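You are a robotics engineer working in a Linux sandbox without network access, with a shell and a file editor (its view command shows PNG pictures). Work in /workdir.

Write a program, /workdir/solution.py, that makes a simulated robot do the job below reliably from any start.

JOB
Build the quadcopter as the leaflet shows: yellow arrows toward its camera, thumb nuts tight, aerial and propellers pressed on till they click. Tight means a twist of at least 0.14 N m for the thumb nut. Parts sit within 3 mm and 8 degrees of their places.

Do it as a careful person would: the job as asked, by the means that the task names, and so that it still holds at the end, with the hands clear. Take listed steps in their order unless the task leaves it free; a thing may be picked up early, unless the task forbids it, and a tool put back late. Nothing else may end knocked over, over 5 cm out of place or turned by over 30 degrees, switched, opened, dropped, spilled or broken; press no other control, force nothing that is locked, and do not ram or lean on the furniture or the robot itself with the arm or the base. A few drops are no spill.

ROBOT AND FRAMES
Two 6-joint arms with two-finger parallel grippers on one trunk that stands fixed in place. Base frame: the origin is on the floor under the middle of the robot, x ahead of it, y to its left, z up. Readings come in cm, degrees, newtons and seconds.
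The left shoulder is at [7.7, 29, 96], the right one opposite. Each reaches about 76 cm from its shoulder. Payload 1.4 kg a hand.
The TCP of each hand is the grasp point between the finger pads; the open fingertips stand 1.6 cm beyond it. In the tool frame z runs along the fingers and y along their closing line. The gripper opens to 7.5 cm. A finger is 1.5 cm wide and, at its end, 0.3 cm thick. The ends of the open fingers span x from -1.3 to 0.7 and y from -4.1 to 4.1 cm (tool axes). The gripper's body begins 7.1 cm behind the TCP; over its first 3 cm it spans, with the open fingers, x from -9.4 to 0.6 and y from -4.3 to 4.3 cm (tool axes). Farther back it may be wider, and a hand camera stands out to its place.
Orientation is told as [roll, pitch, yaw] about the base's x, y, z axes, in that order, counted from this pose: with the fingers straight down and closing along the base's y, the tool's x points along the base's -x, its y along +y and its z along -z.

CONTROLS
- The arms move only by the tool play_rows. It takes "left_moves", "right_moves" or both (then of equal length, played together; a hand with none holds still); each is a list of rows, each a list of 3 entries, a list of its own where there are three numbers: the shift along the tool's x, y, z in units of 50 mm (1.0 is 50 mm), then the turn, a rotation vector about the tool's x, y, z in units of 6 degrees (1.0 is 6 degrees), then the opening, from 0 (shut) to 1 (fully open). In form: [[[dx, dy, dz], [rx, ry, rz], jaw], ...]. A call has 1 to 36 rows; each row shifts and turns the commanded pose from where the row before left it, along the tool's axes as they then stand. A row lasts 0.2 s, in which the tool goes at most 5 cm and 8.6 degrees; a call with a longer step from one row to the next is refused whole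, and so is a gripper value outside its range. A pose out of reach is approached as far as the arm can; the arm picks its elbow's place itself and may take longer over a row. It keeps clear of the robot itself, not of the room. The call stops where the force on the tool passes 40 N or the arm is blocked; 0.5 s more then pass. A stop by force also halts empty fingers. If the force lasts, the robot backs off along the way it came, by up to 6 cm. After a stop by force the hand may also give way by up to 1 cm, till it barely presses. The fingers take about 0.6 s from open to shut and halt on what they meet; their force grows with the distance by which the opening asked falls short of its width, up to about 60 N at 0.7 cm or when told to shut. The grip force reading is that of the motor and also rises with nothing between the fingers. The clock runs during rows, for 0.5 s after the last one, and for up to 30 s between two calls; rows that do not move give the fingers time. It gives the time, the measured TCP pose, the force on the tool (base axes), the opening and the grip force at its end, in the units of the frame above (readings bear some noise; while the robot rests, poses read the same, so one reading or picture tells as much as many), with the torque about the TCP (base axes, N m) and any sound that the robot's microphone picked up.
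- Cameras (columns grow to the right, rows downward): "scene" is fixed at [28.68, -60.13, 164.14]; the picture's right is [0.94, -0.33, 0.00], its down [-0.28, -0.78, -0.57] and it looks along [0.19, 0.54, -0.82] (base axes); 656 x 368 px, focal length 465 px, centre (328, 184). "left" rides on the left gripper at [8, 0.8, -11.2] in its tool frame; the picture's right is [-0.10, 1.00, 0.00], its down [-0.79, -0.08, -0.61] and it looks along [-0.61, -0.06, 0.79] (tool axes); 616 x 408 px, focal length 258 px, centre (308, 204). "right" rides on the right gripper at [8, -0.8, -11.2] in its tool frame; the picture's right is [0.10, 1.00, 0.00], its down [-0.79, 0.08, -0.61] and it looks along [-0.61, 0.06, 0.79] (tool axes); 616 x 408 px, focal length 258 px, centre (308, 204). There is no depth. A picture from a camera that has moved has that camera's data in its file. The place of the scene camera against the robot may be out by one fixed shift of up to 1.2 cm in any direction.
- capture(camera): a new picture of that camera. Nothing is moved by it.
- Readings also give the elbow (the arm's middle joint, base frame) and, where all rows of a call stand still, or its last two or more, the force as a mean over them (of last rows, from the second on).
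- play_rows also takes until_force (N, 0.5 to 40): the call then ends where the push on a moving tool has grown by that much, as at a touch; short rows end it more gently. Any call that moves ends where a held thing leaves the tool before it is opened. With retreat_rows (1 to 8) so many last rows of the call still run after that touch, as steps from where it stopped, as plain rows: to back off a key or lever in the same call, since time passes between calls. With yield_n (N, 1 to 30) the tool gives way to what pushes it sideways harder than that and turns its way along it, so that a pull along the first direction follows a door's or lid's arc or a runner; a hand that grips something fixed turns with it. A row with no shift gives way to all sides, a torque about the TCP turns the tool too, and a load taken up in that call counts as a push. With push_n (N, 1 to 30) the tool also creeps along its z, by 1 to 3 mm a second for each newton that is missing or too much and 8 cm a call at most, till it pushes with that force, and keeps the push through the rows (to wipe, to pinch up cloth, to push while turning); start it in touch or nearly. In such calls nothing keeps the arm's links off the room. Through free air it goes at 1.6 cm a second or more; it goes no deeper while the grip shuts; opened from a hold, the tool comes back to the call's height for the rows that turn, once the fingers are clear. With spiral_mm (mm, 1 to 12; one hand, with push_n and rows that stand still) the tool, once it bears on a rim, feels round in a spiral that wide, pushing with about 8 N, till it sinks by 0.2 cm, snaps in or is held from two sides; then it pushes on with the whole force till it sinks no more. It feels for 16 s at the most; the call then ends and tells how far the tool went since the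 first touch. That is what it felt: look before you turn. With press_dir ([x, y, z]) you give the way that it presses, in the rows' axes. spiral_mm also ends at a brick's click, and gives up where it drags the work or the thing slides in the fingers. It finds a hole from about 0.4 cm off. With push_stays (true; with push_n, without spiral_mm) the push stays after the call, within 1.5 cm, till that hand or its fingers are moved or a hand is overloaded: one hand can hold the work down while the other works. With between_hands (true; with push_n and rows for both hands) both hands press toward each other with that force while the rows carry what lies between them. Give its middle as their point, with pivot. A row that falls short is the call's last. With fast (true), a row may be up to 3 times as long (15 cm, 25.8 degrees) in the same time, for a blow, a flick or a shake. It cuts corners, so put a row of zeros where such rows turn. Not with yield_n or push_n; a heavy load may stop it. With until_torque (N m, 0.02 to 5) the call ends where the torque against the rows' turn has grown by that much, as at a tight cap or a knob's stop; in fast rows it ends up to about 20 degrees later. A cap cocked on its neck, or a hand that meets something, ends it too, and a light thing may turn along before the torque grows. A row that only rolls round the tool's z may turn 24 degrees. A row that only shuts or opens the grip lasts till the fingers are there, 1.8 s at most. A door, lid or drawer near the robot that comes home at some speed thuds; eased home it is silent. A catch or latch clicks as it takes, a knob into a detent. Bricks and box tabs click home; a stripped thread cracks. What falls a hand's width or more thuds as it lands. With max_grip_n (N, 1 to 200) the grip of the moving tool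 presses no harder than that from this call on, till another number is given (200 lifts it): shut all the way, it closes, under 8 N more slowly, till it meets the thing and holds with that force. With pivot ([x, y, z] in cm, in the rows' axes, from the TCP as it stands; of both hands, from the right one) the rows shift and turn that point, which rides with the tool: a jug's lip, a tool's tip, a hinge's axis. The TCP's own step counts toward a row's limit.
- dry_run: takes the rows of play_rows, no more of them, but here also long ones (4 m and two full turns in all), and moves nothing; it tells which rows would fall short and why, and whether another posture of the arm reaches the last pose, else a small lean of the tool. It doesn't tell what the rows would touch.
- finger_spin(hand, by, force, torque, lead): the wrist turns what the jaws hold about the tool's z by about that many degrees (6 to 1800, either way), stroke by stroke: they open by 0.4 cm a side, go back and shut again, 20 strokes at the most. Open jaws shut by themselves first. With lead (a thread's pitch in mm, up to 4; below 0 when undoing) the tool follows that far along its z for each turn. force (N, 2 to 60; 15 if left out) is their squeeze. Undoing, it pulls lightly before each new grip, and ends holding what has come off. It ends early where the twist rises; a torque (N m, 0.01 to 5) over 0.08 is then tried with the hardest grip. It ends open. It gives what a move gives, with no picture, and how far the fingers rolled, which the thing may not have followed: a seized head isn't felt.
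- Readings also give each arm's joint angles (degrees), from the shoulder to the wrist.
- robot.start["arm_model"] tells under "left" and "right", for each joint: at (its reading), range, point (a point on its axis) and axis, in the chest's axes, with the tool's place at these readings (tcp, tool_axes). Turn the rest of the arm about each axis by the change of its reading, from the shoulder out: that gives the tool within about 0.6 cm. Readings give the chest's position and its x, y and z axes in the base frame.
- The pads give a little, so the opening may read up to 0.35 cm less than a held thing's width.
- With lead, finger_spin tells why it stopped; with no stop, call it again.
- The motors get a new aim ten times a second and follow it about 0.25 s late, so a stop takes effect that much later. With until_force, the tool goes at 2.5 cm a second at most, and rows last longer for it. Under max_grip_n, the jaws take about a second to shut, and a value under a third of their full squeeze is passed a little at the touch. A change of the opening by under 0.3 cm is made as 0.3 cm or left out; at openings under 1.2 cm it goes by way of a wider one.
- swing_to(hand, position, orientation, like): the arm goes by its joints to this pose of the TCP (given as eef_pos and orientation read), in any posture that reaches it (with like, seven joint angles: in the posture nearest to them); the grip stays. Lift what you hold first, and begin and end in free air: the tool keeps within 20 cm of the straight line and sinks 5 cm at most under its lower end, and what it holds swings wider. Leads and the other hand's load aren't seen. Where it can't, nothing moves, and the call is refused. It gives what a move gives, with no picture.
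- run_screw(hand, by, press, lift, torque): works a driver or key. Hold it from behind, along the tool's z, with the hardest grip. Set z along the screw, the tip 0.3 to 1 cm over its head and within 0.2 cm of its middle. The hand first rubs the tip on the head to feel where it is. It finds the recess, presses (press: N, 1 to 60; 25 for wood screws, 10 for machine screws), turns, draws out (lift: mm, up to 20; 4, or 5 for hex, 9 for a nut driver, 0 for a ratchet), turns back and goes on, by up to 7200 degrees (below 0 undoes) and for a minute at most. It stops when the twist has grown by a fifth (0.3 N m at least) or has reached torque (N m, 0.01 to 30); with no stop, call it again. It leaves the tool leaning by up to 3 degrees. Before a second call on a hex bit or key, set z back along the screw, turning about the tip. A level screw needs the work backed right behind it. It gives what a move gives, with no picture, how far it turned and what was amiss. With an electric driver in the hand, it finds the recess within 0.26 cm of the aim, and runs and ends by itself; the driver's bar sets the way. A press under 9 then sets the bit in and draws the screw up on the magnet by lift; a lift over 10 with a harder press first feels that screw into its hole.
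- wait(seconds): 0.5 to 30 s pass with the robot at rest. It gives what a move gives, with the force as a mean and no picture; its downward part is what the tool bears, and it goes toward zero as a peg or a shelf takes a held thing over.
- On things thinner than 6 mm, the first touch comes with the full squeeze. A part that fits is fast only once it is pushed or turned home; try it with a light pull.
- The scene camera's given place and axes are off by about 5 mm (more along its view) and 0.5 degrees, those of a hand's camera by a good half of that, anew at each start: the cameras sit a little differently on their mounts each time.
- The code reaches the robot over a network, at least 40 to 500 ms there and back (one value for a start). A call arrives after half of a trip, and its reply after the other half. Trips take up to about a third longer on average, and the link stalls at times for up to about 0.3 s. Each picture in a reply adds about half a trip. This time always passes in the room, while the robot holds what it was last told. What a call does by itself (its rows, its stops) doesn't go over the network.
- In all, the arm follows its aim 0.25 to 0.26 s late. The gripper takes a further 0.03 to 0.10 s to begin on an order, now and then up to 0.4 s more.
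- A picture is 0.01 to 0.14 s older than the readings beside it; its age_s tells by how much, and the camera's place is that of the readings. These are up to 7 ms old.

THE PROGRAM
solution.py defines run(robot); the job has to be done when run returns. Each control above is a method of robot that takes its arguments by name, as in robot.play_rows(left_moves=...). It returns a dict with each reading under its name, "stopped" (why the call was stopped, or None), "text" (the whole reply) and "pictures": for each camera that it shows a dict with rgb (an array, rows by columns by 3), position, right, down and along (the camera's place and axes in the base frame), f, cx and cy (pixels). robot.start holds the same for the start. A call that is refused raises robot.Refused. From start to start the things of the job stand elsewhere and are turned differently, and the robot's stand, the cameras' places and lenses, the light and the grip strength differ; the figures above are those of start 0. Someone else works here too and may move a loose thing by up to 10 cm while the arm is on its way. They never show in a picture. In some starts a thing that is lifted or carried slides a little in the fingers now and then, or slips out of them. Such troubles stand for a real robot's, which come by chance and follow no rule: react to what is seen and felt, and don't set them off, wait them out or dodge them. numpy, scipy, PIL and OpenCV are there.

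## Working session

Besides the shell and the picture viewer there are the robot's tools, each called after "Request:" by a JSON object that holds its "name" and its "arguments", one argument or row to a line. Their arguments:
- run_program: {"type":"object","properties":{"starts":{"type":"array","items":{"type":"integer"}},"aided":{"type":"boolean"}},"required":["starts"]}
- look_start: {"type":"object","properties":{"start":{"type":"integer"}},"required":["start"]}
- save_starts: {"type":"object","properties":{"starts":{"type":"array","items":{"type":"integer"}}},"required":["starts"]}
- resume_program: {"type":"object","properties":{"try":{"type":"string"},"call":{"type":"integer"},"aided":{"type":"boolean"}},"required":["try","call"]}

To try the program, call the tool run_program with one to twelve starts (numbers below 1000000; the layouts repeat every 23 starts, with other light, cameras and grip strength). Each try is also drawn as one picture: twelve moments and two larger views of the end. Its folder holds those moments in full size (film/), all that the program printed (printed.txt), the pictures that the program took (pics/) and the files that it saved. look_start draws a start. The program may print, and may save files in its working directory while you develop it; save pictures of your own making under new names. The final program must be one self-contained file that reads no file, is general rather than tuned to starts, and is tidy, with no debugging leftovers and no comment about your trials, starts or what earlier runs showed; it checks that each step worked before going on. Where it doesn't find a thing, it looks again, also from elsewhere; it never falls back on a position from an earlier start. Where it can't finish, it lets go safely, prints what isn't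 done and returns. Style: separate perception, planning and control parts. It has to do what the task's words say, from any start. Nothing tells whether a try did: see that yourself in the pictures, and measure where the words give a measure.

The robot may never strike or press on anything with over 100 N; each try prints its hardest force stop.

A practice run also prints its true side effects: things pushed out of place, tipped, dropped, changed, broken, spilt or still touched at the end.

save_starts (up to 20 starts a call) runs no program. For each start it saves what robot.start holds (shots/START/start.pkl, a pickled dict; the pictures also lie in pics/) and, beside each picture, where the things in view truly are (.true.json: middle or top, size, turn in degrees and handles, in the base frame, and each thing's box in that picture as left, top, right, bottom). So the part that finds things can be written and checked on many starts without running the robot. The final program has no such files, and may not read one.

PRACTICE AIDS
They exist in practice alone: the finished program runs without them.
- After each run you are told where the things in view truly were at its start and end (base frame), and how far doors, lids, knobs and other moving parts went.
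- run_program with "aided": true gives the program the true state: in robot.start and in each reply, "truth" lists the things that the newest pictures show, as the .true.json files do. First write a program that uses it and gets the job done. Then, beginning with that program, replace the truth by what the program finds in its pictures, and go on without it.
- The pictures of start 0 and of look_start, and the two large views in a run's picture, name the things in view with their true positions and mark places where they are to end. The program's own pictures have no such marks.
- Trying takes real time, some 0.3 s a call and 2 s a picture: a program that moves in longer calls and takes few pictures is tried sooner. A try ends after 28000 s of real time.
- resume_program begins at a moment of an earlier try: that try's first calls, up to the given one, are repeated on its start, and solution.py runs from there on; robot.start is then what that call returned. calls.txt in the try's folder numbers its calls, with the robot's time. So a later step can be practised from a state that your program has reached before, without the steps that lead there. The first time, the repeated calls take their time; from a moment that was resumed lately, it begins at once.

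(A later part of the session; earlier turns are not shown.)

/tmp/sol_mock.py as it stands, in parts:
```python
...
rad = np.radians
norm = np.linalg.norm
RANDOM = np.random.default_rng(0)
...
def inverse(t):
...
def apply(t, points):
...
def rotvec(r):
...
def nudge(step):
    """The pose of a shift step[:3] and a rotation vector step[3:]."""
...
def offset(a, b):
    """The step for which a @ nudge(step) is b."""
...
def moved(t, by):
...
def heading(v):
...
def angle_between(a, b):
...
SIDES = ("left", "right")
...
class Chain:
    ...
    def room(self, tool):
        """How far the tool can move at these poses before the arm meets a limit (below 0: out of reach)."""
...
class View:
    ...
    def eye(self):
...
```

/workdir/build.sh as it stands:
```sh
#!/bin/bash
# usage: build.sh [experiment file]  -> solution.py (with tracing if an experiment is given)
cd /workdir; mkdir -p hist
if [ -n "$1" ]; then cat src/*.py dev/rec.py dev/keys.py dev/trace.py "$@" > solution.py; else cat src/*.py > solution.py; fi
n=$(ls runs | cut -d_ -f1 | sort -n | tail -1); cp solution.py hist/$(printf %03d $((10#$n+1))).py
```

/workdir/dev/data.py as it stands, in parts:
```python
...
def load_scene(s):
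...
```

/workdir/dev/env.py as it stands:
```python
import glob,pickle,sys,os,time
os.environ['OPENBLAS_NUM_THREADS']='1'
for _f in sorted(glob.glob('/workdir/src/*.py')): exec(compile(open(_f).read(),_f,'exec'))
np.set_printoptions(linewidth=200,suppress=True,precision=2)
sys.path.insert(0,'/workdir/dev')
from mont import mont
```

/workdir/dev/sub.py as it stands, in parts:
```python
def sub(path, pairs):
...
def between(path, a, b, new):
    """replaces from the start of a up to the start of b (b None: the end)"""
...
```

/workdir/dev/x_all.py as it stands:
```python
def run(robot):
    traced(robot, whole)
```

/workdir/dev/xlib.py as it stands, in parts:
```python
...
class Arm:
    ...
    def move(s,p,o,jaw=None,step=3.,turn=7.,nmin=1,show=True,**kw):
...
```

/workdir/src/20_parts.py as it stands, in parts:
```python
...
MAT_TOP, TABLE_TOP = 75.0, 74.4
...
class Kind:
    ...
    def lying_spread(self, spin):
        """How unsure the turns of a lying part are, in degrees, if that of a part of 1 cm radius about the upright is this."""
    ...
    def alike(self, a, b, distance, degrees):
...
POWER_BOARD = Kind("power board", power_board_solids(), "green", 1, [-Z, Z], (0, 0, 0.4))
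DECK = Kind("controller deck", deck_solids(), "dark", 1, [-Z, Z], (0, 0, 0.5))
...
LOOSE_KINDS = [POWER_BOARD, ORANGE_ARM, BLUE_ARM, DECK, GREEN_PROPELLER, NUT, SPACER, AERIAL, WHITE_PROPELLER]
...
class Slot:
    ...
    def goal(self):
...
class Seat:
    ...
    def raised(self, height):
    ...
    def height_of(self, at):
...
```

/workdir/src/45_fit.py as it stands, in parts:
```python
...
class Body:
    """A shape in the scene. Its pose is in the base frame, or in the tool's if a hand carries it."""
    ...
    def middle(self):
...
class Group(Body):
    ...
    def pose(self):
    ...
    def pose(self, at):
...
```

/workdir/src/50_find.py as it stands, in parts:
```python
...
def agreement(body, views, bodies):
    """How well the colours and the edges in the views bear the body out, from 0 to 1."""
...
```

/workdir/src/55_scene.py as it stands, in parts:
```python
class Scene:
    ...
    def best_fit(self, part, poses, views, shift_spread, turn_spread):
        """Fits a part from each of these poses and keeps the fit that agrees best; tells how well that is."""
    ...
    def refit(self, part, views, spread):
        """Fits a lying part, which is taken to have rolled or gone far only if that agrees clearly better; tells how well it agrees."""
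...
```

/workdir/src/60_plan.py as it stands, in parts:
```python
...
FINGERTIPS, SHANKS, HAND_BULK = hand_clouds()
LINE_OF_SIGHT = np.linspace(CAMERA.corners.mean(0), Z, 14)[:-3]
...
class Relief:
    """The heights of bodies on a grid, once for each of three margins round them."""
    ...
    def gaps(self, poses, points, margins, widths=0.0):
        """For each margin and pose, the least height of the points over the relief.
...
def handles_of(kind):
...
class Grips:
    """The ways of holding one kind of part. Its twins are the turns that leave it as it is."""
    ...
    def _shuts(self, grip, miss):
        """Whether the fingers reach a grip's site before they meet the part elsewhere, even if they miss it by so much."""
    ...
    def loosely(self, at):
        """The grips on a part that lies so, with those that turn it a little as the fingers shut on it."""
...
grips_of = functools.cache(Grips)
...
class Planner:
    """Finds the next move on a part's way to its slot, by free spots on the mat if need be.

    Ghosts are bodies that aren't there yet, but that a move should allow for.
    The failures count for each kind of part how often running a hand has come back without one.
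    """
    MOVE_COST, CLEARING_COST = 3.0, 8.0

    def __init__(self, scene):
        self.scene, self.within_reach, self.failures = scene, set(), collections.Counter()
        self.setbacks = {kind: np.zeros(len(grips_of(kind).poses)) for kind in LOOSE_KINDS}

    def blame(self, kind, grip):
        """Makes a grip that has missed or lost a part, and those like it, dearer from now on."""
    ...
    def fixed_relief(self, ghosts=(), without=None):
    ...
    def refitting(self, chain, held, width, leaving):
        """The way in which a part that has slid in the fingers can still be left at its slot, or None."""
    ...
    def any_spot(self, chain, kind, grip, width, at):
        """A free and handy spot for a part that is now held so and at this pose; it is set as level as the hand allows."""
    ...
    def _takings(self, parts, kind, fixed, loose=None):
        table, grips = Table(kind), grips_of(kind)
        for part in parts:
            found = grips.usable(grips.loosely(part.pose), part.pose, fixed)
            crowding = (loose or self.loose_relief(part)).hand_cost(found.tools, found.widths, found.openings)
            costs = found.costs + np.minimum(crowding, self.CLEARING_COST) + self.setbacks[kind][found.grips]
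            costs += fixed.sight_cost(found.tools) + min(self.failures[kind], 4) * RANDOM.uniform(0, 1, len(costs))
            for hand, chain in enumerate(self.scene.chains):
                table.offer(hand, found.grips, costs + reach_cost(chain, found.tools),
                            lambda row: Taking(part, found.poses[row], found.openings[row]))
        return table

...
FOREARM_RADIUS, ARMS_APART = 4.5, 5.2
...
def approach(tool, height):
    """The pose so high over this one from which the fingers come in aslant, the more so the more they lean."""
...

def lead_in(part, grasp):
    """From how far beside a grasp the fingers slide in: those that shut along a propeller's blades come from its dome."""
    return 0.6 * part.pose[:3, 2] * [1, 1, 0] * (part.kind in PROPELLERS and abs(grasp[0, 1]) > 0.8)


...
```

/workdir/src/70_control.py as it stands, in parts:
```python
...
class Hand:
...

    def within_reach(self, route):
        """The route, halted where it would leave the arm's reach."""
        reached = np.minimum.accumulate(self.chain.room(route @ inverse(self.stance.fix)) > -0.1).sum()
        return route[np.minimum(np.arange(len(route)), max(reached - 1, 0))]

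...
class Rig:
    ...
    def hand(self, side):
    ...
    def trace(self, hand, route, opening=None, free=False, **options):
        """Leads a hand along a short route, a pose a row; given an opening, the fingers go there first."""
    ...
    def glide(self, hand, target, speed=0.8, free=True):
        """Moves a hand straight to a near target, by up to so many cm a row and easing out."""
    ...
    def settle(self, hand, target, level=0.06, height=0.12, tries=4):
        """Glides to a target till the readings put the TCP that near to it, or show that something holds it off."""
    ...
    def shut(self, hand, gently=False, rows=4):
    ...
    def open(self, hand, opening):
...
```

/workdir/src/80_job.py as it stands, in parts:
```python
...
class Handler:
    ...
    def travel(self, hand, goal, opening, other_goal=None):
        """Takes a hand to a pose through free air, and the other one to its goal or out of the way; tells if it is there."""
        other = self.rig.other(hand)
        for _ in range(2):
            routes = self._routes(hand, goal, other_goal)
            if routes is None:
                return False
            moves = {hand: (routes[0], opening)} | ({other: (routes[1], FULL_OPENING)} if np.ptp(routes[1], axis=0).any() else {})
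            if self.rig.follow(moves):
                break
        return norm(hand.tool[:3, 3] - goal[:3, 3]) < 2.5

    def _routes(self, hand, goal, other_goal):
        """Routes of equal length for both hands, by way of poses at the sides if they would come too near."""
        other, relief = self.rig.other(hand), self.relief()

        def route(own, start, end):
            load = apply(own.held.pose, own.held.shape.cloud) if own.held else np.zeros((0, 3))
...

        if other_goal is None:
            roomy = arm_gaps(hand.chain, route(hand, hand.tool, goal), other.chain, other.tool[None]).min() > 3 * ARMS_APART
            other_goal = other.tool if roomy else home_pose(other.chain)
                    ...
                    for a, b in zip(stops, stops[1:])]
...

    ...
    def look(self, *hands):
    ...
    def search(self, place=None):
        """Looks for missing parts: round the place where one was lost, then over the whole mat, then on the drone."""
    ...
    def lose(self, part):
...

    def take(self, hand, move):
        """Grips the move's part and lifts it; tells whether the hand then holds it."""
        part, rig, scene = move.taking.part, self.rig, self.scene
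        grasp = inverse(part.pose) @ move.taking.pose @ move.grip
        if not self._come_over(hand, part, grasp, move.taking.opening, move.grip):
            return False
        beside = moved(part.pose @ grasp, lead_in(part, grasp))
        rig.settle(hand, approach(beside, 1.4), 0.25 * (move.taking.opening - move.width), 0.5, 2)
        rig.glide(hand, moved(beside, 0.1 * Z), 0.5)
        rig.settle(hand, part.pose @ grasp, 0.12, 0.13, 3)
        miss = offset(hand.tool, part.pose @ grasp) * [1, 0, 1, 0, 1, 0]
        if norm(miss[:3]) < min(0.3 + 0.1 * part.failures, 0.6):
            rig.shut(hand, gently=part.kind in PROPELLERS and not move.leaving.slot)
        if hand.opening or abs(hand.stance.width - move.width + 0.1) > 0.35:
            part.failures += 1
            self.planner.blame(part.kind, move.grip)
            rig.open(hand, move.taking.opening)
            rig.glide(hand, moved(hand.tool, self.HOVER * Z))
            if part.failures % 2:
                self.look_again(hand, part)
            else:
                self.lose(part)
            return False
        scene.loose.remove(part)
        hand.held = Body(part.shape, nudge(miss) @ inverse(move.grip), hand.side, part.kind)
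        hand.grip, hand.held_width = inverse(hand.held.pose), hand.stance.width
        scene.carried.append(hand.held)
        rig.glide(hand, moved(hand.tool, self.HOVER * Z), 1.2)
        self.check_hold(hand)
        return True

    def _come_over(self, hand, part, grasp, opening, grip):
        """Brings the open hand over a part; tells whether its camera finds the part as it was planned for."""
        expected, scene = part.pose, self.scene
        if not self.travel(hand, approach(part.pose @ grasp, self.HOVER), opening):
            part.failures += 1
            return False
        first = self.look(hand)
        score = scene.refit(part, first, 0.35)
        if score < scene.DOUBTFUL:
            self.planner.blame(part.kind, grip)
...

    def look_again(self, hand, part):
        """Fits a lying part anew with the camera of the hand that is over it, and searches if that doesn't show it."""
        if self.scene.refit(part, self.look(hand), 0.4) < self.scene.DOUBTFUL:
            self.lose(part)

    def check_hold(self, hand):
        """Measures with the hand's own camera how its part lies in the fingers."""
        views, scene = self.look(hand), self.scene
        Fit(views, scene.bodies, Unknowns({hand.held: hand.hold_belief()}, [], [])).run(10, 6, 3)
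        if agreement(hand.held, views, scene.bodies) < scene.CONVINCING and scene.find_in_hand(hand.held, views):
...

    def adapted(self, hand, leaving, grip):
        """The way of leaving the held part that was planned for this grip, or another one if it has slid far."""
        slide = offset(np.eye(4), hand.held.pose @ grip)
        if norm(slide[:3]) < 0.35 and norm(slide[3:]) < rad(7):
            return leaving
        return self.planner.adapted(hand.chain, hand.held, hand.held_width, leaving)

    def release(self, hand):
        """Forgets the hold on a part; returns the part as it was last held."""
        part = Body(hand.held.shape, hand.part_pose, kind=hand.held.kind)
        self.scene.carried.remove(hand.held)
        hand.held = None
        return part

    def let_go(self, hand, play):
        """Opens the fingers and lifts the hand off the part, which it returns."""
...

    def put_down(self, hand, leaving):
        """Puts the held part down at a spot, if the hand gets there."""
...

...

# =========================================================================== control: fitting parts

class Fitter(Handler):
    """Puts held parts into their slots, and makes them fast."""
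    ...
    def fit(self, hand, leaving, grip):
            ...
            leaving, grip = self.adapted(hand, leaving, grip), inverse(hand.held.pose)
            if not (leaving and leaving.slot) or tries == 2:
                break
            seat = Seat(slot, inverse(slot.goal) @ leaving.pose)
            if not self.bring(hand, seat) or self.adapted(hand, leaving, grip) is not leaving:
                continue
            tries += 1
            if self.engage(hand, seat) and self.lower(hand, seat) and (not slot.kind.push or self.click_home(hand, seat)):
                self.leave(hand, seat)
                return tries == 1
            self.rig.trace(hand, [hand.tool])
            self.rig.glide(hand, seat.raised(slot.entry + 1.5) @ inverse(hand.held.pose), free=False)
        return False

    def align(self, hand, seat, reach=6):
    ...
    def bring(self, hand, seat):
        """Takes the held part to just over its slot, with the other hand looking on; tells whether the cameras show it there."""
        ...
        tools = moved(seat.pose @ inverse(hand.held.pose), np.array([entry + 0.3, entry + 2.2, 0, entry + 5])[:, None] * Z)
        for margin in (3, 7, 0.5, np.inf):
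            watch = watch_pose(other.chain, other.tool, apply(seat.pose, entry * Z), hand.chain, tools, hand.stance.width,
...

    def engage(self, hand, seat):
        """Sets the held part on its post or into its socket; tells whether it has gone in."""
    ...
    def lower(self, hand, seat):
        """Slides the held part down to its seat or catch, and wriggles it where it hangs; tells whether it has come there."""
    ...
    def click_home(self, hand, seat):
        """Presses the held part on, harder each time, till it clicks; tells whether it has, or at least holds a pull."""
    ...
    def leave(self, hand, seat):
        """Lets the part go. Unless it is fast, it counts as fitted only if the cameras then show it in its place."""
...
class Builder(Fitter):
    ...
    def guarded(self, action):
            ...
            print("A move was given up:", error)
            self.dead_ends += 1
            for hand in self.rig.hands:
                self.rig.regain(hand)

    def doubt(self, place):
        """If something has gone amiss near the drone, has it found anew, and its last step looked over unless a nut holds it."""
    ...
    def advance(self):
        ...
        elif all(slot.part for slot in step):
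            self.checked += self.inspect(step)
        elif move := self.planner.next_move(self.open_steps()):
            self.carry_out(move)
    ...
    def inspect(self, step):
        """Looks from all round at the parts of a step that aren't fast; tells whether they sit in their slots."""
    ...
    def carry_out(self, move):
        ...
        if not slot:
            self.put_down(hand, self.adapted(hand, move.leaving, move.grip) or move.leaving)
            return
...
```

```bash
cd /workdir; cat > /tmp/e2.py <<'E'
exec(open('/workdir/dev/sub.py').read())
sub('src/60_plan.py',[
("self.scene, self.within_reach, self.failures = scene","self.scene, self.within_reach, self.tries = scene"),
("    The failures count for each kind of part how often running a hand has come back without one.\n","    The tries tell for each kind of part how often a hand has gone for one since it last got one.\n"),
("min(self.failures[kind], 4)","min(self.tries[kind], 4)"),
('''def lead_in(''','''def overlook(tool):
    """The pose over this one from which the hand's camera looks well down on what the fingers are to take."""
    return approach(tool, max(3, 7 - (tool[:3, :3] @ LINE_OF_SIGHT[0])[2]))


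def lead_in('''),
])
between('src/80_job.py','    def take(self, hand, move):','    def look_again(','''    def take(self, hand, move):
        """Grips the move's part and lifts it; tells whether the hand then holds it."""
        part, rig, tries = move.taking.part, self.rig, self.planner.tries
        grasp = inverse(part.pose) @ move.taking.pose @ move.grip
        tries[part.kind] += 1
        if not self._come_over(hand, move, grasp, tries[part.kind]):
            return False
        beside = moved(part.pose @ grasp, lead_in(part, grasp))
        rig.settle(hand, approach(beside, 1.4), 0.25 * (move.taking.opening - move.width), 0.5, 2)
        rig.glide(hand, moved(beside, 0.1 * Z), 0.5)
        rig.settle(hand, part.pose @ grasp, 0.12, 0.13, 3)
        miss = offset(hand.tool, part.pose @ grasp) * [1, 0, 1, 0, 1, 0]
        if norm(miss[:3]) < min(0.2 + 0.1 * tries[part.kind] + 0.2 * (move.width > 2.9), 0.7):
            rig.shut(hand, gently=part.kind in PROPELLERS and not move.leaving.slot)
        excess, slant = hand.stance.width - move.width + 0.1, angle_between(grasp[:3, 1], move.grip[:3, 1])
        if hand.opening or not -0.35 < excess < 0.35 + 1.6 * slant * (move.width > 2.9):
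            self._come_off(hand, move, tries[part.kind])
            return False
        tries[part.kind] = 0
        self.scene.loose.remove(part)
        hand.held = Body(part.shape, nudge(miss) @ inverse(move.grip if excess < 0.35 else grasp), hand.side, part.kind)
        hand.grip, hand.held_width = inverse(hand.held.pose), hand.stance.width
        self.scene.carried.append(hand.held)
        rig.glide(hand, moved(hand.tool, self.HOVER * Z), 1.2)
        self.check_hold(hand)
        return True

    def _come_over(self, hand, move, grasp, tries):
        """Brings the open hand over a part; tells whether its camera finds the part as it was planned for."""
        part, scene = move.taking.part, self.scene
        expected = part.pose
        if not self.travel(hand, overlook(part.pose @ grasp), move.taking.opening):
            return False
        first = self.look(hand)
        score = scene.refit(part, first, 0.35)
        as_planned = part.kind.alike(part.pose, expected, 0.7, 8)
        if score < scene.DOUBTFUL and tries > 1:
            self.planner.blame(part.kind, move.grip)
        if score < (scene.DOUBTFUL if tries > 1 else scene.LIKELY) or not as_planned and tries % 3 == 0:
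            self.lose(part)
        if not (as_planned and part in scene.loose):
            return False
        self.rig.glide(hand, approach(part.pose @ grasp, 1.6), 1.2)
        second = self.look(hand)
        scene.best_fit(part, [part.pose], first + second, (0.15, 0.15, 0.1), part.kind.lying_spread(6))
        if agreement(part, second, scene.bodies) < min(score, scene.CONVINCING) / 4:
            self.look_again(hand, part)
            return False
        return True

    def _come_off(self, hand, move, tries):
        """Takes the hand off a part that it has failed to grip, and finds that part again."""
        part = move.taking.part
        self.planner.blame(part.kind, move.grip)
        self.rig.trace(hand, [hand.tool], move.taking.opening)
        self.rig.glide(hand, moved(hand.tool, self.HOVER * Z))
        if tries % 2:
            self.look_again(hand, part)
        else:
            self.lose(part)

''')
between('src/80_job.py','    def look_again(','    def check_hold(','''    def look_again(self, hand, part):
        """Fits a lying part anew with the camera of the hand that is over it, and searches if that doesn't show it."""
        rise = part.middle[2] + 7 - (hand.tool @ hand.chain.mount)[2, 3]
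        if rise > 1:
            self.rig.glide(hand, moved(hand.tool, rise * Z), 1.5)
        if self.scene.refit(part, self.look(hand), 0.4) < self.scene.DOUBTFUL:
            self.lose(part)

''')
between('src/80_job.py','    def adapted(self','    def release(','''    def adapted(self, hand, leaving, grip):
        """The way of leaving the held part that was planned for this grip, or, if it has slid far, another one or None."""
        slide = offset(np.eye(4), hand.held.pose @ grip)
        if norm(slide[:3]) < 0.35 and norm(slide[3:]) < rad(7):
            return leaving
        if leaving.slot:
            return self.planner.refitting(hand.chain, hand.held, hand.held_width, leaving)
        return self.free_spot(hand, leaving.pose @ grip)

    def free_spot(self, hand, tool):
        """Where to leave the held part with the hand turned about as at this pose, or None."""
        return self.planner.any_spot(hand.chain, hand.held.kind, inverse(hand.held.pose), hand.held_width, tool @ hand.held.pose)

''')
between('src/80_job.py','    def put_down(self','''

# =========================================================================== control: fitting parts''','''    def put_down(self, hand, leaving, grip):
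        """Puts the held part down at the spot that was planned for this grip, or at another if it has slid; else it stays held."""
        planned = None
        for _ in range(3):
            leaving, grip = self.adapted(hand, leaving, grip), inverse(hand.held.pose)
            if leaving in (None, planned) or not self.travel(hand, moved(leaving.pose @ grip, self.HOVER * Z), 0):
                break
            planned = leaving
            self.check_hold(hand)
        if leaving and leaving is planned and norm(offset(hand.part_pose, moved(leaving.pose, self.HOVER * Z))[3:]) < rad(15):
            tool = leaving.pose @ inverse(hand.held.pose)
            self.rig.glide(hand, moved(tool, 0.5 * Z))
            self.rig.settle(hand, moved(tool, 0.05 * Z), 0.25, 0.12, 2)
            part = self.let_go(hand, Grips.PLAY)
            part.pose = leaving.rest
            self.scene.loose.append(part)
            self.look_again(hand, part)

    def set_aside(self, hand):
        """Puts the held part on the mat: at a free spot, or else straight down where the hand is."""
        for _ in range(3):
            leaving = hand.held and self.free_spot(hand, hand.tool)
            if leaving:
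                self.put_down(hand, leaving, inverse(hand.held.pose))
        if hand.held:
            height = max(apply(hand.part_pose, hand.held.shape.corners)[:, 2].min() - MAT_TOP, 0.5)
            self.rig.trace(hand, moved(hand.tool, -np.arange(0, height, 0.4)[:, None] * Z), until_force=10)
            self.search(self.let_go(hand, Grips.PLAY).middle)
''')
sub('src/80_job.py',[
("            if leaving in (None, planned) or not","            if leaving is None or leaving is planned or not"),
("other.tool[None]).min() > 3 * ARMS_APART","other.tool[None]).min() > ARMS_APART + 7"),
("            if not (leaving and leaving.slot) or tries == 2:","            if not leaving or tries == 2:"),
('''            if self.engage(hand, seat) and self.lower(hand, seat) and (not slot.kind.push or self.click_home(hand, seat)):
                self.leave(hand, seat)
                return tries == 1
            self.rig.trace(hand, [hand.tool])
            self.rig.glide(hand, seat.raised(slot.entry + 1.5) @ inverse(hand.held.pose), free=False)
        return False
''','''            seated = self.engage(hand, seat) and self.lower(hand, seat) and (not slot.kind.push or self.click_home(hand, seat))
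            if seated or not self.withdraw(hand, seat):
                self.leave(hand, seat)
                return seated and tries == 1
        return False

    def withdraw(self, hand, seat):
        """Draws the held part straight up off its slot; if it sticks there, the hand goes back and says so."""
        start, rise = hand.tool, max(seat.slot.entry + 1.5 - seat.height_of(hand.part_pose), 1.5)
        self.rig.trace(hand, [start])
        self.rig.glide(hand, moved(start, rise * Z), free=False)
        stuck = hand.tool[2, 3] - start[2, 3] < rise - 1
        if stuck:
            self.rig.glide(hand, start, free=False)
        return not stuck
'''),
("for margin in (3, 7, 0.5, np.inf):","for margin in (2, 6, 0.5, np.inf):"),
("            self.put_down(hand, self.adapted(hand, move.leaving, move.grip) or move.leaving)","            self.put_down(hand, move.leaving, move.grip)"),
('''            self.dead_ends += 1
            self.search()
''','''            self.dead_ends += 1
            for part in [part for part in self.scene.loose if any(part.kind is slot.kind for slot in step)][:2 * (self.dead_ends % 2)]:
                self.scene.loose.remove(part)
            self.search()
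'''),
])
E
python3 /tmp/e2.py; sed -n 1,200p src/30_kinematics.py
```

```text
# ====================================================================================== kinematics

SIDES = ("left", "right")
FINGERS_DOWN = np.diag([-1.0, 1.0, -1.0])
MOVING_JOINTS = [0, 1, 3, 4, 5, 6]
FULL_OPENING = 7.5


def read_pose(reply, side):
    spin = Rotation.from_euler("xyz", reply[side + "_orientation"], degrees=True).as_matrix()
    return pose(spin @ FINGERS_DOWN, reply[side + "_eef_pos"])


def read_joints(reply, side):
    return rad(reply[side + "_joint angles"])[MOVING_JOINTS]


def lens_pose(picture):
    axes = np.array([picture["right"], picture["down"], picture["along"]]).T
    return pose(Rotation.from_matrix(axes).as_matrix(), picture["position"])


class Chain:
    """One arm's joints, and the calibration that leads from its readings to where it truly is.

    The calibration holds six joint offsets, the give of four joints under the hand's weight, and the
    steps from the stated to the true place of the camera on the hand and of the arm in the room.
    """
    STRETCHED = rad([0, 90, 0, 0, 90, 0])
    INWARD = rad(58)  # Swung farther inward, the arm would meet the trunk.
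    STIFFNESS = np.array([8000, 8000, 8000, 1000, 1000, 1000])  # N cm for each radian
    USUAL = np.r_[np.zeros(6), rad([0.008, 0.0, 0.035, 0.04]), np.zeros(12)]
    SPREAD = np.r_[rad([1, 1.5, 1.5, 2.5, 2, 2]), rad([0.01, 0.01, 0.03, 0.04]),
                   [0.25] * 3, rad([0.3] * 3), [0.8] * 3, rad([1.0] * 3)]

    def __init__(self, start, side):
        model = start["arm_model"][side]
        chest = pose(np.array(start["chest axes"]).T, start["chest position"])
        self.side, self.sign = side, 1 if side == "left" else -1
        self.rest = rad(model["at"])[MOVING_JOINTS]
        self.limits = rad(model["range"])[MOVING_JOINTS]
        self.limits[0, 1] = self.INWARD
        self.points = apply(chest, np.array(model["point"])[MOVING_JOINTS])
        self.axes = unit(np.array(model["axis"])[MOVING_JOINTS] @ chest[:3, :3].T)
        self.tool = chest @ pose(Rotation.from_matrix(np.array(model["tool_axes"]).T).as_matrix(), model["tcp"])
        self.mount = inverse(read_pose(start, side)) @ lens_pose(start["pictures"][side])
        self.calibration = self.USUAL.copy()
        tool, points, _ = self.forward(self.STRETCHED)
        self.foot = np.r_[points[0, :2], points[1, 2]]
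        upper, fore = points[2] - points[1], points[3] - points[2]
        wrist = np.array([points[4, 0], points[5, 1], points[5, 2]])
        self.lengths = points[1, 0] - points[0, 0], norm(upper), norm(fore), wrist[0] - points[3, 0]
        self.crook = math.atan2(fore[2], fore[0])
        self.wrist = apply(inverse(tool), wrist)

    def forward(self, joints):
        """The tool's pose, and a point on and the direction of each joint's axis."""
        t, points, axes = np.eye(4), [], []
        for i in range(6):
            t = t @ turn(self.axes[i], joints[..., i] - self.rest[i], self.points[i])
            points.append(apply(t, self.points[i]))
            axes.append(t[..., :3, :3] @ self.axes[i])
        return t @ self.tool, np.stack(points, -2), np.stack(axes, -2)

    def solve(self, tool):
        """The joint angles that forward takes to these poses, and how much longer the arm could stretch there."""
        step, upper, fore, hand = self.lengths
        x, y, z = np.moveaxis(apply(tool, self.wrist) - self.foot, -1, 0)
        out = np.hypot(x, y)
        across = (x[..., None] * tool[..., 1, :3] - y[..., None] * tool[..., 0, :3]) / out[..., None]
        pitch = np.arctan2(-tool[..., 2, 2], (x * tool[..., 0, 2] + y * tool[..., 1, 2]) / out)
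        out, up = out - step - hand * np.cos(pitch), z + hand * np.sin(pitch)
        span = np.hypot(out, up)
        bend = np.arccos(np.clip((span ** 2 - upper ** 2 - fore ** 2) / (2 * upper * fore), -1, 1))
        shoulder = np.arctan2(out, up) - np.arctan2(fore * np.sin(bend), upper + fore * np.cos(bend))
        elbow = bend + self.crook
        joints = [-self.sign * np.arctan2(y, x), shoulder, elbow, wrap(pitch + np.pi / 2 - shoulder - elbow),
                  np.pi / 2 + self.sign * np.arcsin(np.clip(across[..., 2], -1, 1)),
                  self.sign * np.arctan2(-across[..., 0], across[..., 1])]
        return np.stack(joints, -1), upper + fore - span

    def _loads(self, joints):
        """The lever of the hand's weight about the four joints that give under it."""
        tool, points, axes = self.forward(joints)
        lever = apply(tool, [-3, 0, -9])[..., None, :] - points
        return np.sum(axes * np.cross(lever, -Z), -1)[..., 1:5]

    def slack(self, joints):
        """True joint angles less the read ones."""
        error = np.zeros(np.shape(joints)) + self.calibration[:6]
        error[..., 1:5] += self.calibration[6:10] * self._loads(joints)
        return error

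    def joints_for(self, tool):
        """The joint readings at which the tool truly has these poses."""
        true = self.solve(inverse(self.placement()) @ tool)[0]
        return true - self.slack(true)

    def room(self, tool):
        """How far the tool can move at these poses before the arm meets a limit (below 0: out of reach)."""
        true, spare = self.solve(inverse(self.placement()) @ tool)
        joints = true - self.calibration[:6]
        to_limit = np.minimum(joints - self.limits[:, 0], self.limits[:, 1] - joints).min(-1) - rad(1)
        to_straight = joints[..., 2] - self.crook - rad(12)
        return np.minimum(np.minimum(spare - 0.25, 10 * to_straight), 20 * to_limit)

    def within_limits(self, joints, margin, least_bend):
        """The nearest joint angles that keep off the limits; too straight an arm is bent with its wrist nearly in place."""
        _, upper, fore, _ = self.lengths
        bending = np.array([0, -fore, upper + fore, -upper, 0, 0]) / (upper + fore)
        joints = joints + bending * np.maximum(self.crook + least_bend - joints[..., 2:3], 0)
        return np.clip(joints, self.limits[:, 0] + margin, self.limits[:, 1] - margin)

    def reachable(self, tools):
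        """These poses, with those out of reach replaced by what the joints' limits allow."""
        nearest = self.true_tool(self.within_limits(self.joints_for(tools), rad(1), rad(12)))
        return np.where(self.room(tools)[:, None, None] < 0, nearest, tools)

    def command_for(self, tool):
        """The poses that the arm reads when its tool truly has these."""
        joints = self.joints_for(tool)
        return self.forward(joints)[0] @ inverse(self.true_tool(joints)) @ tool

    def lead(self, joints, point, aslant=False):
        """How far the joints' commands must lead for a point in the tool's axes to press down with 1 N.

        Aslant, it also presses sideways, as far as that spares the soft joints.
        """
        tool, points, axes = self.forward(joints)
        levers = tool[..., :3, 3] + (tool[..., :3, :3] @ np.asarray(point)[..., None])[..., 0]
        rates = np.cross(axes, levers[..., None, :] - points) / self.STIFFNESS[:, None]
        level, down = rates[..., :2], -rates[..., 2:]
        across = np.swapaxes(level, -1, -2)
        return (down - aslant * level @ np.linalg.solve(across @ level + 1.3e-4 * np.eye(2), across @ down))[..., 0]

    def true_tool(self, joints):
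        return self.placement() @ self.forward(joints + self.slack(joints))[0]

    def corrected(self, read, joints):
        """The true pose of the tool when it reads so."""
        return self.true_tool(joints) @ inverse(self.forward(joints)[0]) @ read

    def true_mount(self):
        return self.mount @ nudge(self.calibration[10:16])

    def placement(self):
        return shift(*self.foot) @ nudge(self.calibration[16:]) @ shift(*-self.foot)

    def sensitivity(self, joints):
        """The motion of the tool in the base frame for each value of the calibration."""
        _, points, axes = self.forward(joints + self.slack(joints))
        motion = adjoint(self.placement()) @ np.hstack([np.cross(points, axes), axes]).T
        whole = adjoint(self.placement() @ shift(*self.foot))
        return np.hstack([motion, motion[:, 1:5] * self._loads(joints), np.zeros((6, 6)), whole])


class Stance:
    """One arm at rest: its readings, and where its tool and its lens truly are.

    The fix is the small step in the tool's axes that pictures have shown beyond the calibration.
    """

    def __init__(self, chain, read, joints, width, fix=np.eye(4)):
        self.chain, self.side, self.read, self.joints, self.width, self.fix = chain, chain.side, read, joints, width, fix
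        self.refresh()

    def refresh(self):
        self.tool = self.chain.corrected(self.read, self.joints) @ self.fix
        self.lens = self.tool @ self.chain.true_mount()

    def tool_rates(self):
        return self.chain.sensitivity(self.joints)

    def lens_rates(self):
        rates = self.tool_rates()
        rates[:, 10:16] = adjoint(self.lens)
        return rates
```

```bash
cd /workdir; cat > /tmp/e3.py <<'E'
exec(open('/workdir/dev/sub.py').read())
between('src/80_job.py','    def put_down(self','    def set_aside(','''    def put_down(self, hand, leaving, grip):
        """Puts the held part down at the spot that was planned for this grip, or at another if it has slid; else it stays held."""
        for _ in range(3):
            leaving, grip = self.adapted(hand, leaving, grip), inverse(hand.held.pose)
            if not (leaving and self.travel(hand, moved(leaving.pose @ grip, self.HOVER * Z), 0)):
                return
            self.check_hold(hand)
            if not hand.has_slid(grip):
                self._set_down(hand, leaving)
                return

    def _set_down(self, hand, leaving):
        tool = leaving.pose @ inverse(hand.held.pose)
        self.rig.glide(hand, moved(tool, 0.5 * Z))
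        self.rig.settle(hand, moved(tool, 0.05 * Z), 0.25, 0.12, 2)
        part = self.let_go(hand, Grips.PLAY)
        part.pose = leaving.rest
        self.scene.loose.append(part)
        self.look_again(hand, part)

''')
sub('src/80_job.py',[
('''        slide = offset(np.eye(4), hand.held.pose @ grip)
        if norm(slide[:3]) < 0.35 and norm(slide[3:]) < rad(7):
            return leaving
''','''        if not hand.has_slid(grip):
            return leaving
'''),
("if not self.bring(hand, seat) or self.adapted(hand, leaving, grip) is not leaving:","if not self.bring(hand, seat) or hand.has_slid(grip):"),
("        return norm(hand.tool[:3, 3] - goal[:3, 3]) < 2.5\n","        miss = offset(hand.tool, goal)\n        return norm(miss[:3]) < 2.5 and norm(miss[3:]) < rad(15)\n"),
('''min(score, scene.CONVINCING) / 4:
''','''min(score, scene.CONVINCING) / 4:
            self.rig.glide(hand, moved(hand.tool, self.HOVER * Z))
'''),
('''            self.dead_ends += 1
            for part in [part for part in self.scene.loose if any(part.kind is slot.kind for slot in step)][:2 * (self.dead_ends % 2)]:
                self.scene.loose.remove(part)
            self.search()
''','''            self.reconsider(step)

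    def reconsider(self, step):
        """With no move in sight, looks for missing parts and, by turns, finds one of the step's parts anew."""
        self.dead_ends += 1
        parts = [part for part in self.scene.loose if any(part.kind is slot.kind and not slot.part for slot in step)]
        if parts and self.dead_ends % 2:
            self.lose(parts[RANDOM.integers(len(parts))])
        else:
            self.search()
'''),
('''            self.checked += self.inspect(step)
''','''            if self.inspect(step):
                self.checked, self.dead_ends = self.checked + 1, 0
'''),
])
sub('src/70_control.py',[('''    def within_reach(self, route):''','''    def has_slid(self, grip):
        """Whether the held part lies so differently in the fingers that what was planned for this grip won't do."""
        slide = offset(np.eye(4), self.held.pose @ grip)
        return norm(slide[:3]) > 0.35 or norm(slide[3:]) > rad(7)

    def within_reach(self, route):''')])
E
python3 /tmp/e3.py; cat > /tmp/gr.py <<'E'
exec(open('/workdir/dev/env.py').read())
for k in LOOSE_KINDS:
    t=time.time();g=Grips(k);H=handles_of(k);ok=[h for h in H if g._shuts(h,0)];bad=[h for h in ok if not g._shuts(h,0.3)]
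    print(k.name,len(H),len(ok),len(bad),'%.1fs'%(time.time()-t))
    C=collections.defaultdict(list)
    for h in bad: C[tuple(np.round(h.site,1)),round(float(np.degrees(heading(np.cross(h.pose[:3,1],Z)))))].append(round(float(np.degrees(np.arctan2(-h.pose[2,0],-h.pose[2,2])))))
    for s,v in list(C.items())[:8]: print('    ',*[float(x) for x in s[0]],s[1],sorted(set(v)))
    if k in (DECK,POWER_BOARD):
        C=collections.defaultdict(list)
        for h in ok: C[tuple(np.round(h.site,1)),round(float(np.degrees(heading(np.cross(h.pose[:3,1],Z)))))].append(round(float(np.degrees(np.arctan2(-h.pose[2,0],-h.pose[2,2])))))
        for s,v in list(C.items())[:12]: print('   ok',*[float(x) for x in s[0]],s[1],min(v),max(v),len(v))
E
python3 /tmp/gr.py
```

```text
power board 360 360 0 0.4s
   ok 0.0 0.0 1.1 0 -40 60 30
   ok -0.6 0.0 1.1 0 -40 60 30
   ok -1.0 0.0 1.1 0 -40 60 30
   ok 0.0 0.0 1.1 90 -40 60 30
   ok -0.0 -0.6 1.1 90 -40 60 30
   ok -0.0 -1.0 1.1 90 -40 60 30
   ok 0.0 0.0 1.1 180 -40 60 30
   ok 0.6 -0.0 1.1 180 -40 60 30
   ok 1.0 -0.0 1.1 180 -40 60 30
   ok 0.0 0.0 1.1 -90 -40 60 30
   ok 0.0 0.6 1.1 -90 -40 60 30
   ok 0.0 1.0 1.1 -90 -40 60 30
orange motor arm 662 521 31 0.7s
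     6.0 0.0 0.4 0 [10]
     6.0 0.0 0.4 180 [-40, -35, 30, 35, 40, 45]
     -1.0 0.0 0.6 0 [-40]
     8.8 0.0 1.9 90 [-90, -80, -70, 100, 110, 120]
     8.8 0.0 1.9 -90 [-90, -80, -70, 100, 110, 120]
     8.8 0.0 -0.9 90 [-80, 110]
     8.8 0.0 -0.9 -90 [-80, 110]
blue motor arm 662 521 31 0.7s
     6.0 0.0 0.4 0 [10]
     6.0 0.0 0.4 180 [-40, -35, 30, 35, 40, 45]
     -1.0 0.0 0.6 0 [-40]
     8.8 0.0 1.9 90 [-90, -80, -70, 100, 110, 120]
     8.8 0.0 1.9 -90 [-90, -80, -70, 100, 110, 120]
     8.8 0.0 -0.9 90 [-80, 110]
     8.8 0.0 -0.9 -90 [-80, 110]
controller deck 480 480 0 0.5s
   ok 0.0 0.0 1.1 0 -40 60 30
   ok 0.0 0.0 1.1 180 -40 60 30
   ok -1.2 0.0 1.1 0 -40 60 30
   ok -1.2 0.0 1.1 180 -40 60 30
   ok 1.2 0.0 1.1 0 -40 60 30
   ok 1.2 0.0 1.1 180 -40 60 30
   ok 0.0 0.0 1.1 90 -40 60 30
   ok 0.0 0.0 1.1 -90 -40 60 30
   ok -1.2 0.0 2.5 0 0 60 10
   ok -1.2 0.0 2.5 15 0 60 10
   ok -1.2 0.0 2.5 30 0 60 10
   ok -1.2 0.0 2.5 45 0 60 10
green propeller 786 752 12 0.7s
     2.6 0.0 0.5 0 [50, 55, 160]
     2.6 0.0 0.5 180 [-20]
     2.6 0.0 0.5 -180 [-125]
     -2.6 0.0 0.5 180 [50, 55, 160]
     -2.6 0.0 0.5 0 [-125, -20]
thumb nut 171 171 0 0.1s
spacer 171 171 0 0.1s
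aerial 462 382 39 0.4s
     0.0 0.0 1.4 0 [-15, 65, 70]
     0.0 0.0 3.2 0 [-140, -110, -105, -45, -40, 85, 90, 130, 135, 140]
     0.0 1.2 6.0 0 [-30, -20, -10, 0, 10, 30, 35, 45, 50, 55, 60]
     0.0 1.2 6.0 132 [12, 18, 28, 38, 48, 58, 78, 83, 93, 98, 103]
white propeller 786 752 12 0.7s
     2.6 0.0 0.5 180 [-125, -20]
     2.6 0.0 0.5 0 [50, 55, 160]
     -2.6 0.0 0.5 0 [-125, -20]
     -2.6 0.0 0.5 180 [50, 55]
     -2.6 0.0 0.5 -180 [160]
```

```bash
cd /workdir; ./build.sh dev/x_all.py; tail -20 dev/data.py | grep -n "load_scene" ; grep -n "def load_scene" -A12 dev/*.py | head -30; cat > /tmp/mall.sh <<'E'
#!/bin/bash
n=$1
python3 /tmp/m2.py $n > /tmp/mock_$n.txt 2>&1
echo "$n moves $(grep -c MOVE /tmp/mock_$n.txt) nm $(grep -c 'NO MOVE' /tmp/mock_$n.txt) false $(grep -c False /tmp/mock_$n.txt) tb $(grep -c Trace /tmp/mock_$n.txt) $(head -1 /tmp/mock_$n.txt | cut -c1-120) $(tail -1 /tmp/mock_$n.txt | cut -c1-80)"
E
chmod +x /tmp/mall.sh; time (printf '16\n1\n' | xargs -P2 -n1 /tmp/mall.sh)
```

```text
11:def load_scene(s):
dev/data.py:109:def load_scene(s):
dev/data.py-110-    ch,V,sc=pickle.load(open(f'/tmp/sv{s}.pkl','rb'))
dev/data.py-111-    sc.carried=[];sc.mat_colours={}
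dev/data.py-112-    if hasattr(sc,'base') and not getattr(sc,'built',None): sc.built=[sc.base]
dev/data.py-113-    sc.mat.shape=MAT_SHAPE
dev/data.py-114-    for b,(sh,_) in zip(sc.holders,HOLDERS): b.shape=sh
dev/data.py-115-    for b in sc.bodies:
dev/data.py-116-        b.failures=0
dev/data.py-117-        if b.kind: b.kind=KINDS[b.kind.name];b.shape=b.kind.shape
dev/data.py-118-    return ch,V,sc
16 moves 16 nm 5 false 9 tb 0 undone: ["controller deck isn't fitted", "front left thumb nut isn't fitted", "front right thumb nut isn't fitted", "rea 724.75 []
1 moves 29 nm 0 false 34 tb 0 undone: ["front left thumb nut isn't known to be fast", "front right thumb nut isn't known to be fast", "rear right thum 1285.6499999999987 []
real	1m49.865s
user	2m38.001s
sys	0m3.067s
```

```bash
cd /workdir; cut -c1-150 /tmp/mock_16.txt | tail -22; grep -v MOVE /tmp/mock_1.txt | cut -c1-130 | sed -n 2,12p; cat > /tmp/dk.py <<'E'
exec(open('/workdir/dev/env.py').read());exec(open('/workdir/dev/data.py').read())
for n in range(23):
    ch,V,sc=load_scene(n);sc.chains=list(ch.values());pl=Planner(sc)
    for p in sc.loose:
        if p.kind in (DECK,POWER_BOARD):
            t=pl._takings([p],p.kind,pl.fixed_relief(),Relief([]));h,g=np.unravel_index(t.costs.argmin(),t.costs.shape);G=grips_of(p.kind)
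            s='%2d %-6s %s yaw %4.0f tilt %2.0f cost %.1f'%(n,p.kind.name[:5],p.middle,np.degrees(heading(p.pose[:3,0])),np.degrees(angle_between(p.pose[:3,2],Z)),t.costs.min())
            if np.isfinite(t.costs.min()):
                w=t.ways[h,g];T=w.pose@G.poses[g]
                s+=' %s site %s w %.1f lean %.0f slant %.0f room %.1f'%(SIDES[h],G.sites[g],G.widths[g],np.degrees(np.arctan2(-T[2,0],-T[2,2])),np.degrees(norm(rotvec(inverse(w.pose)@p.pose))),sc.chains[h].room(T))
            if t.costs.min()>2.5: print(s,flush=True)
E
python3 /tmp/dk.py
```

```text
  60.6 #50 MOVE orange motor arm left (48.9,46.7,77.6) L20 b90 -> (50.3,17.7,77.6) L20 b-45 front right orange motor arm cost 1.0
  90.0 #75 FITTED front right orange motor arm False
  90.0 #75 MOVE orange motor arm left (66.8,39.1,79.6) L45 b-1 -> (52.2,41.6,79.3) L44 b14 spot cost 8.8
 109.8 #91 MOVE orange motor arm left (49.4,45.6,76.9) L-2 b-46 -> (50.9,6.4,77.8) L-10 b-135 front left orange motor arm cost 1.4
 138.2 #116 FITTED front left orange motor arm False
 149.7 #122 MOVE power board right (69.2,-5.3,77.3) L55 b47 -> (43.1,10.3,77.2) L55 b26 spot cost 22.0
 174.5 #139 MOVE power board left (44.1,10.9,77.2) L20 b-130 -> (56.0,11.7,80.0) L20 b-0 power board cost 4.5
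 207.1 #164 FITTED power board False
 218.1 #170 MOVE spacer left (47.8,27.4,77.1) L30 b-87 -> (58.6,14.5,80.1) L30 b15 rear right spacer cost 1.2
 249.6 #195 FITTED rear right spacer False
 249.6 #195 MOVE spacer left (39.8,27.2,77.1) L30 b-18 -> (58.6,8.9,80.1) L30 b-15 rear left spacer cost 1.2
 277.6 #220 FITTED rear left spacer False
 277.6 #220 MOVE spacer left (44.8,37.0,77.1) L25 b79 -> (52.6,8.6,80.2) L25 b15 front left spacer cost 1.1
 306.3 #245 FITTED front left spacer False
 306.3 #245 MOVE spacer left (43.1,19.5,77.1) L30 b18 -> (53.3,15.4,80.1) L30 b-90 front right spacer cost 1.2
 334.6 #270 FITTED front right spacer False
 350.2 #276 NO MOVE
 435.6 #333 NO MOVE
 503.8 #381 NO MOVE
 572.6 #430 NO MOVE
 644.0 #478 NO MOVE
724.75 []
  67.6 #57 FITTED front right orange motor arm False
 116.0 #97 FITTED rear left blue motor arm False
 166.5 #137 FITTED rear right blue motor arm False
 216.5 #177 FITTED front left orange motor arm False
 282.7 #223 FITTED power board False
 322.4 #253 FITTED rear left spacer False
 347.8 #277 FITTED rear right spacer False
 373.3 #301 FITTED front right spacer False
 399.5 #325 FITTED front left spacer False
 462.8 #372 FITTED controller deck False
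 496.5 #397 fast False
 0 power  [67.34  6.1  75.97] yaw   10 tilt  0 cost 4.3 left site [0.  0.  1.1] w 3.2 lean 45 slant 24 room 2.1
 1 contr  [ 74.1  -37.8   76.48] yaw  -43 tilt  9 cost 3.0 right site [-1.2   0.    2.54] w 1.5 lean 51 slant 0 room 1.8
 2 power  [ 66.18 -19.7   76.42] yaw  -80 tilt  6 cost 3.5 right site [-0.  -0.6  1.1] w 3.4 lean 49 slant 0 room 8.5
 5 power  [69.69 -7.84 75.94] yaw  -22 tilt  0 cost 4.5 right site [0.  0.  1.1] w 3.2 lean 50 slant 24 room 1.6
 7 contr  [ 74.91 -30.25  76.36] yaw  -94 tilt 11 cost 3.5 right site [0.  0.  1.1] w 5.0 lean 49 slant 0 room 0.3
 9 power  [ 76.59 -32.38  75.65] yaw  141 tilt  7 cost 9.6 right site [ 0.6 -0.   1.1] w 3.2 lean 54 slant 24 room 0.6
11 power  [ 65.25 -18.75  76.56] yaw  -79 tilt  7 cost 5.4 right site [0.  0.  1.1] w 3.4 lean 39 slant 12 room 4.1
11 contr  [68.5  -4.28 76.54] yaw   58 tilt  0 cost 2.6 right site [-1.2   0.    2.54] w 1.5 lean 50 slant 0 room 3.1
13 power  [ 67.31 -27.98  76.7 ] yaw  -62 tilt  8 cost 3.8 right site [0.  0.  1.1] w 3.2 lean 52 slant 12 room 0.9
16 power  [69.89 -4.59 75.96] yaw   71 tilt  0 cost 7.6 right site [0.  0.  1.1] w 3.2 lean 55 slant 24 room 1.2
16 contr  [ 76.12 -19.53  76.29] yaw -127 tilt  7 cost inf
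17 contr  [ 74.7  -22.67  76.42] yaw -137 tilt  9 cost 5.2 right site [0.  0.  1.1] w 3.0 lean 52 slant 24 room 1.1
20 power  [68.62 -2.73 75.93] yaw   58 tilt  0 cost 4.5 right site [-0.6  0.   1.1] w 3.2 lean 50 slant 12 room 0.8
20 contr  [ 73.31 -25.18  76.76] yaw  127 tilt 12 cost 3.6 right site [-1.2   0.    2.54] w 1.5 lean 49 slant 0 room 0.9
21 power  [ 67.13 -32.49  76.69] yaw   92 tilt 11 cost 2.8 right site [0.  0.  1.1] w 3.4 lean 41 slant 0 room 4.9
22 power  [65.16 -9.04 75.95] yaw  -35 tilt  0 cost 2.8 right site [-0.  -0.6  1.1] w 3.4 lean 40 slant 0 room 1.1
```

```bash
cd /workdir; grep -v MOVE /tmp/mock_1.txt | cut -c1-130 | sed -n 12,22p; cat > /tmp/dk2.py <<'E'
exec(open('/workdir/dev/env.py').read());exec(open('/workdir/dev/data.py').read())
n=int(sys.argv[1]);kind=DECK if sys.argv[2]=='d' else POWER_BOARD
ch,V,sc=load_scene(n);sc.chains=list(ch.values());pl=Planner(sc)
p=[p for p in sc.loose if p.kind is kind][0];G=grips_of(kind);f=G.loosely(p.pose);R=pl.fixed_relief()
print('mat',sc.mat.pose[:3,3],'part',p.middle,p.pose[2,:3])
room=sc.chains[1].room(f.tools);own=Relief([p])
lean=np.degrees(np.arctan2(-f.tools[:,2,0],-f.tools[:,2,2]))
seen=set()
for r in np.argsort(-room)[:4000]:
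    key=(tuple(G.sites[f.grips[r]].round(1)),G.widths[f.grips[r]],round(lean[r]/4))
    if key in seen or room[r]<-0.8: continue
    seen.add(key);T=f.tools[r:r+1];o=f.openings[r:r+1]
    print(G.sites[f.grips[r]],G.widths[f.grips[r]],'lean %.0f room %.1f cost %.1f'%(lean[r],room[r],f.costs[r]),'bulk %.2f shank %.2f tips %.2f own %.2f'%(R.gaps(T,HAND_BULK,[2],o)[0,0],R.gaps(T,SHANKS,[1],o)[0,0],R.gaps(T,FINGERTIPS,[0],o)[0,0],own.gaps(T,FINGERTIPS,[0],o)[0,0]),'slope %.2f'%T[0,2,1])
E
python3 /tmp/dk2.py 16 d | head -30
```

```text
 496.5 #397 fast False
 500.0 #402 FITTED rear right thumb nut False
 517.1 #410 TIGHT rear right thumb nut False [0. 0. 0. 0. 0. 0.]
 547.1 #425 TIGHT rear right thumb nut False [0. 0. 0. 0. 0. 0.]
 579.3 #440 TIGHT rear right thumb nut False [0. 0. 0. 0. 0. 0.]
 610.3 #455 TIGHT rear right thumb nut False [0. 0. 0. 0. 0. 0.]
 643.7 #480 fast False
 647.2 #485 FITTED rear left thumb nut False
 664.0 #493 TIGHT rear left thumb nut False [0. 0. 0. 0. 0. 0.]
 692.6 #508 TIGHT rear left thumb nut False [0. 0. 0. 0. 0. 0.]
 718.6 #523 TIGHT rear left thumb nut False [0. 0. 0. 0. 0. 0.]
mat [55.27 11.77 75.  ] part [ 76.12 -19.53  76.29] [ 0.08 -0.1   0.99]
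[1.2 0.  1.1] 3.0 lean 56 room 1.3 cost 6.9 bulk -0.71 shank 2.63 tips 0.84 own -0.94 slope 0.00
[0.  0.  1.1] 3.0 lean 56 room 0.5 cost 4.7 bulk -0.81 shank 2.54 tips 0.99 own -0.63 slope 0.00
[0.  0.  1.1] 5.0 lean 54 room -0.4 cost 10.4 bulk 0.27 shank 2.61 tips 0.99 own -1.16 slope -0.00
```

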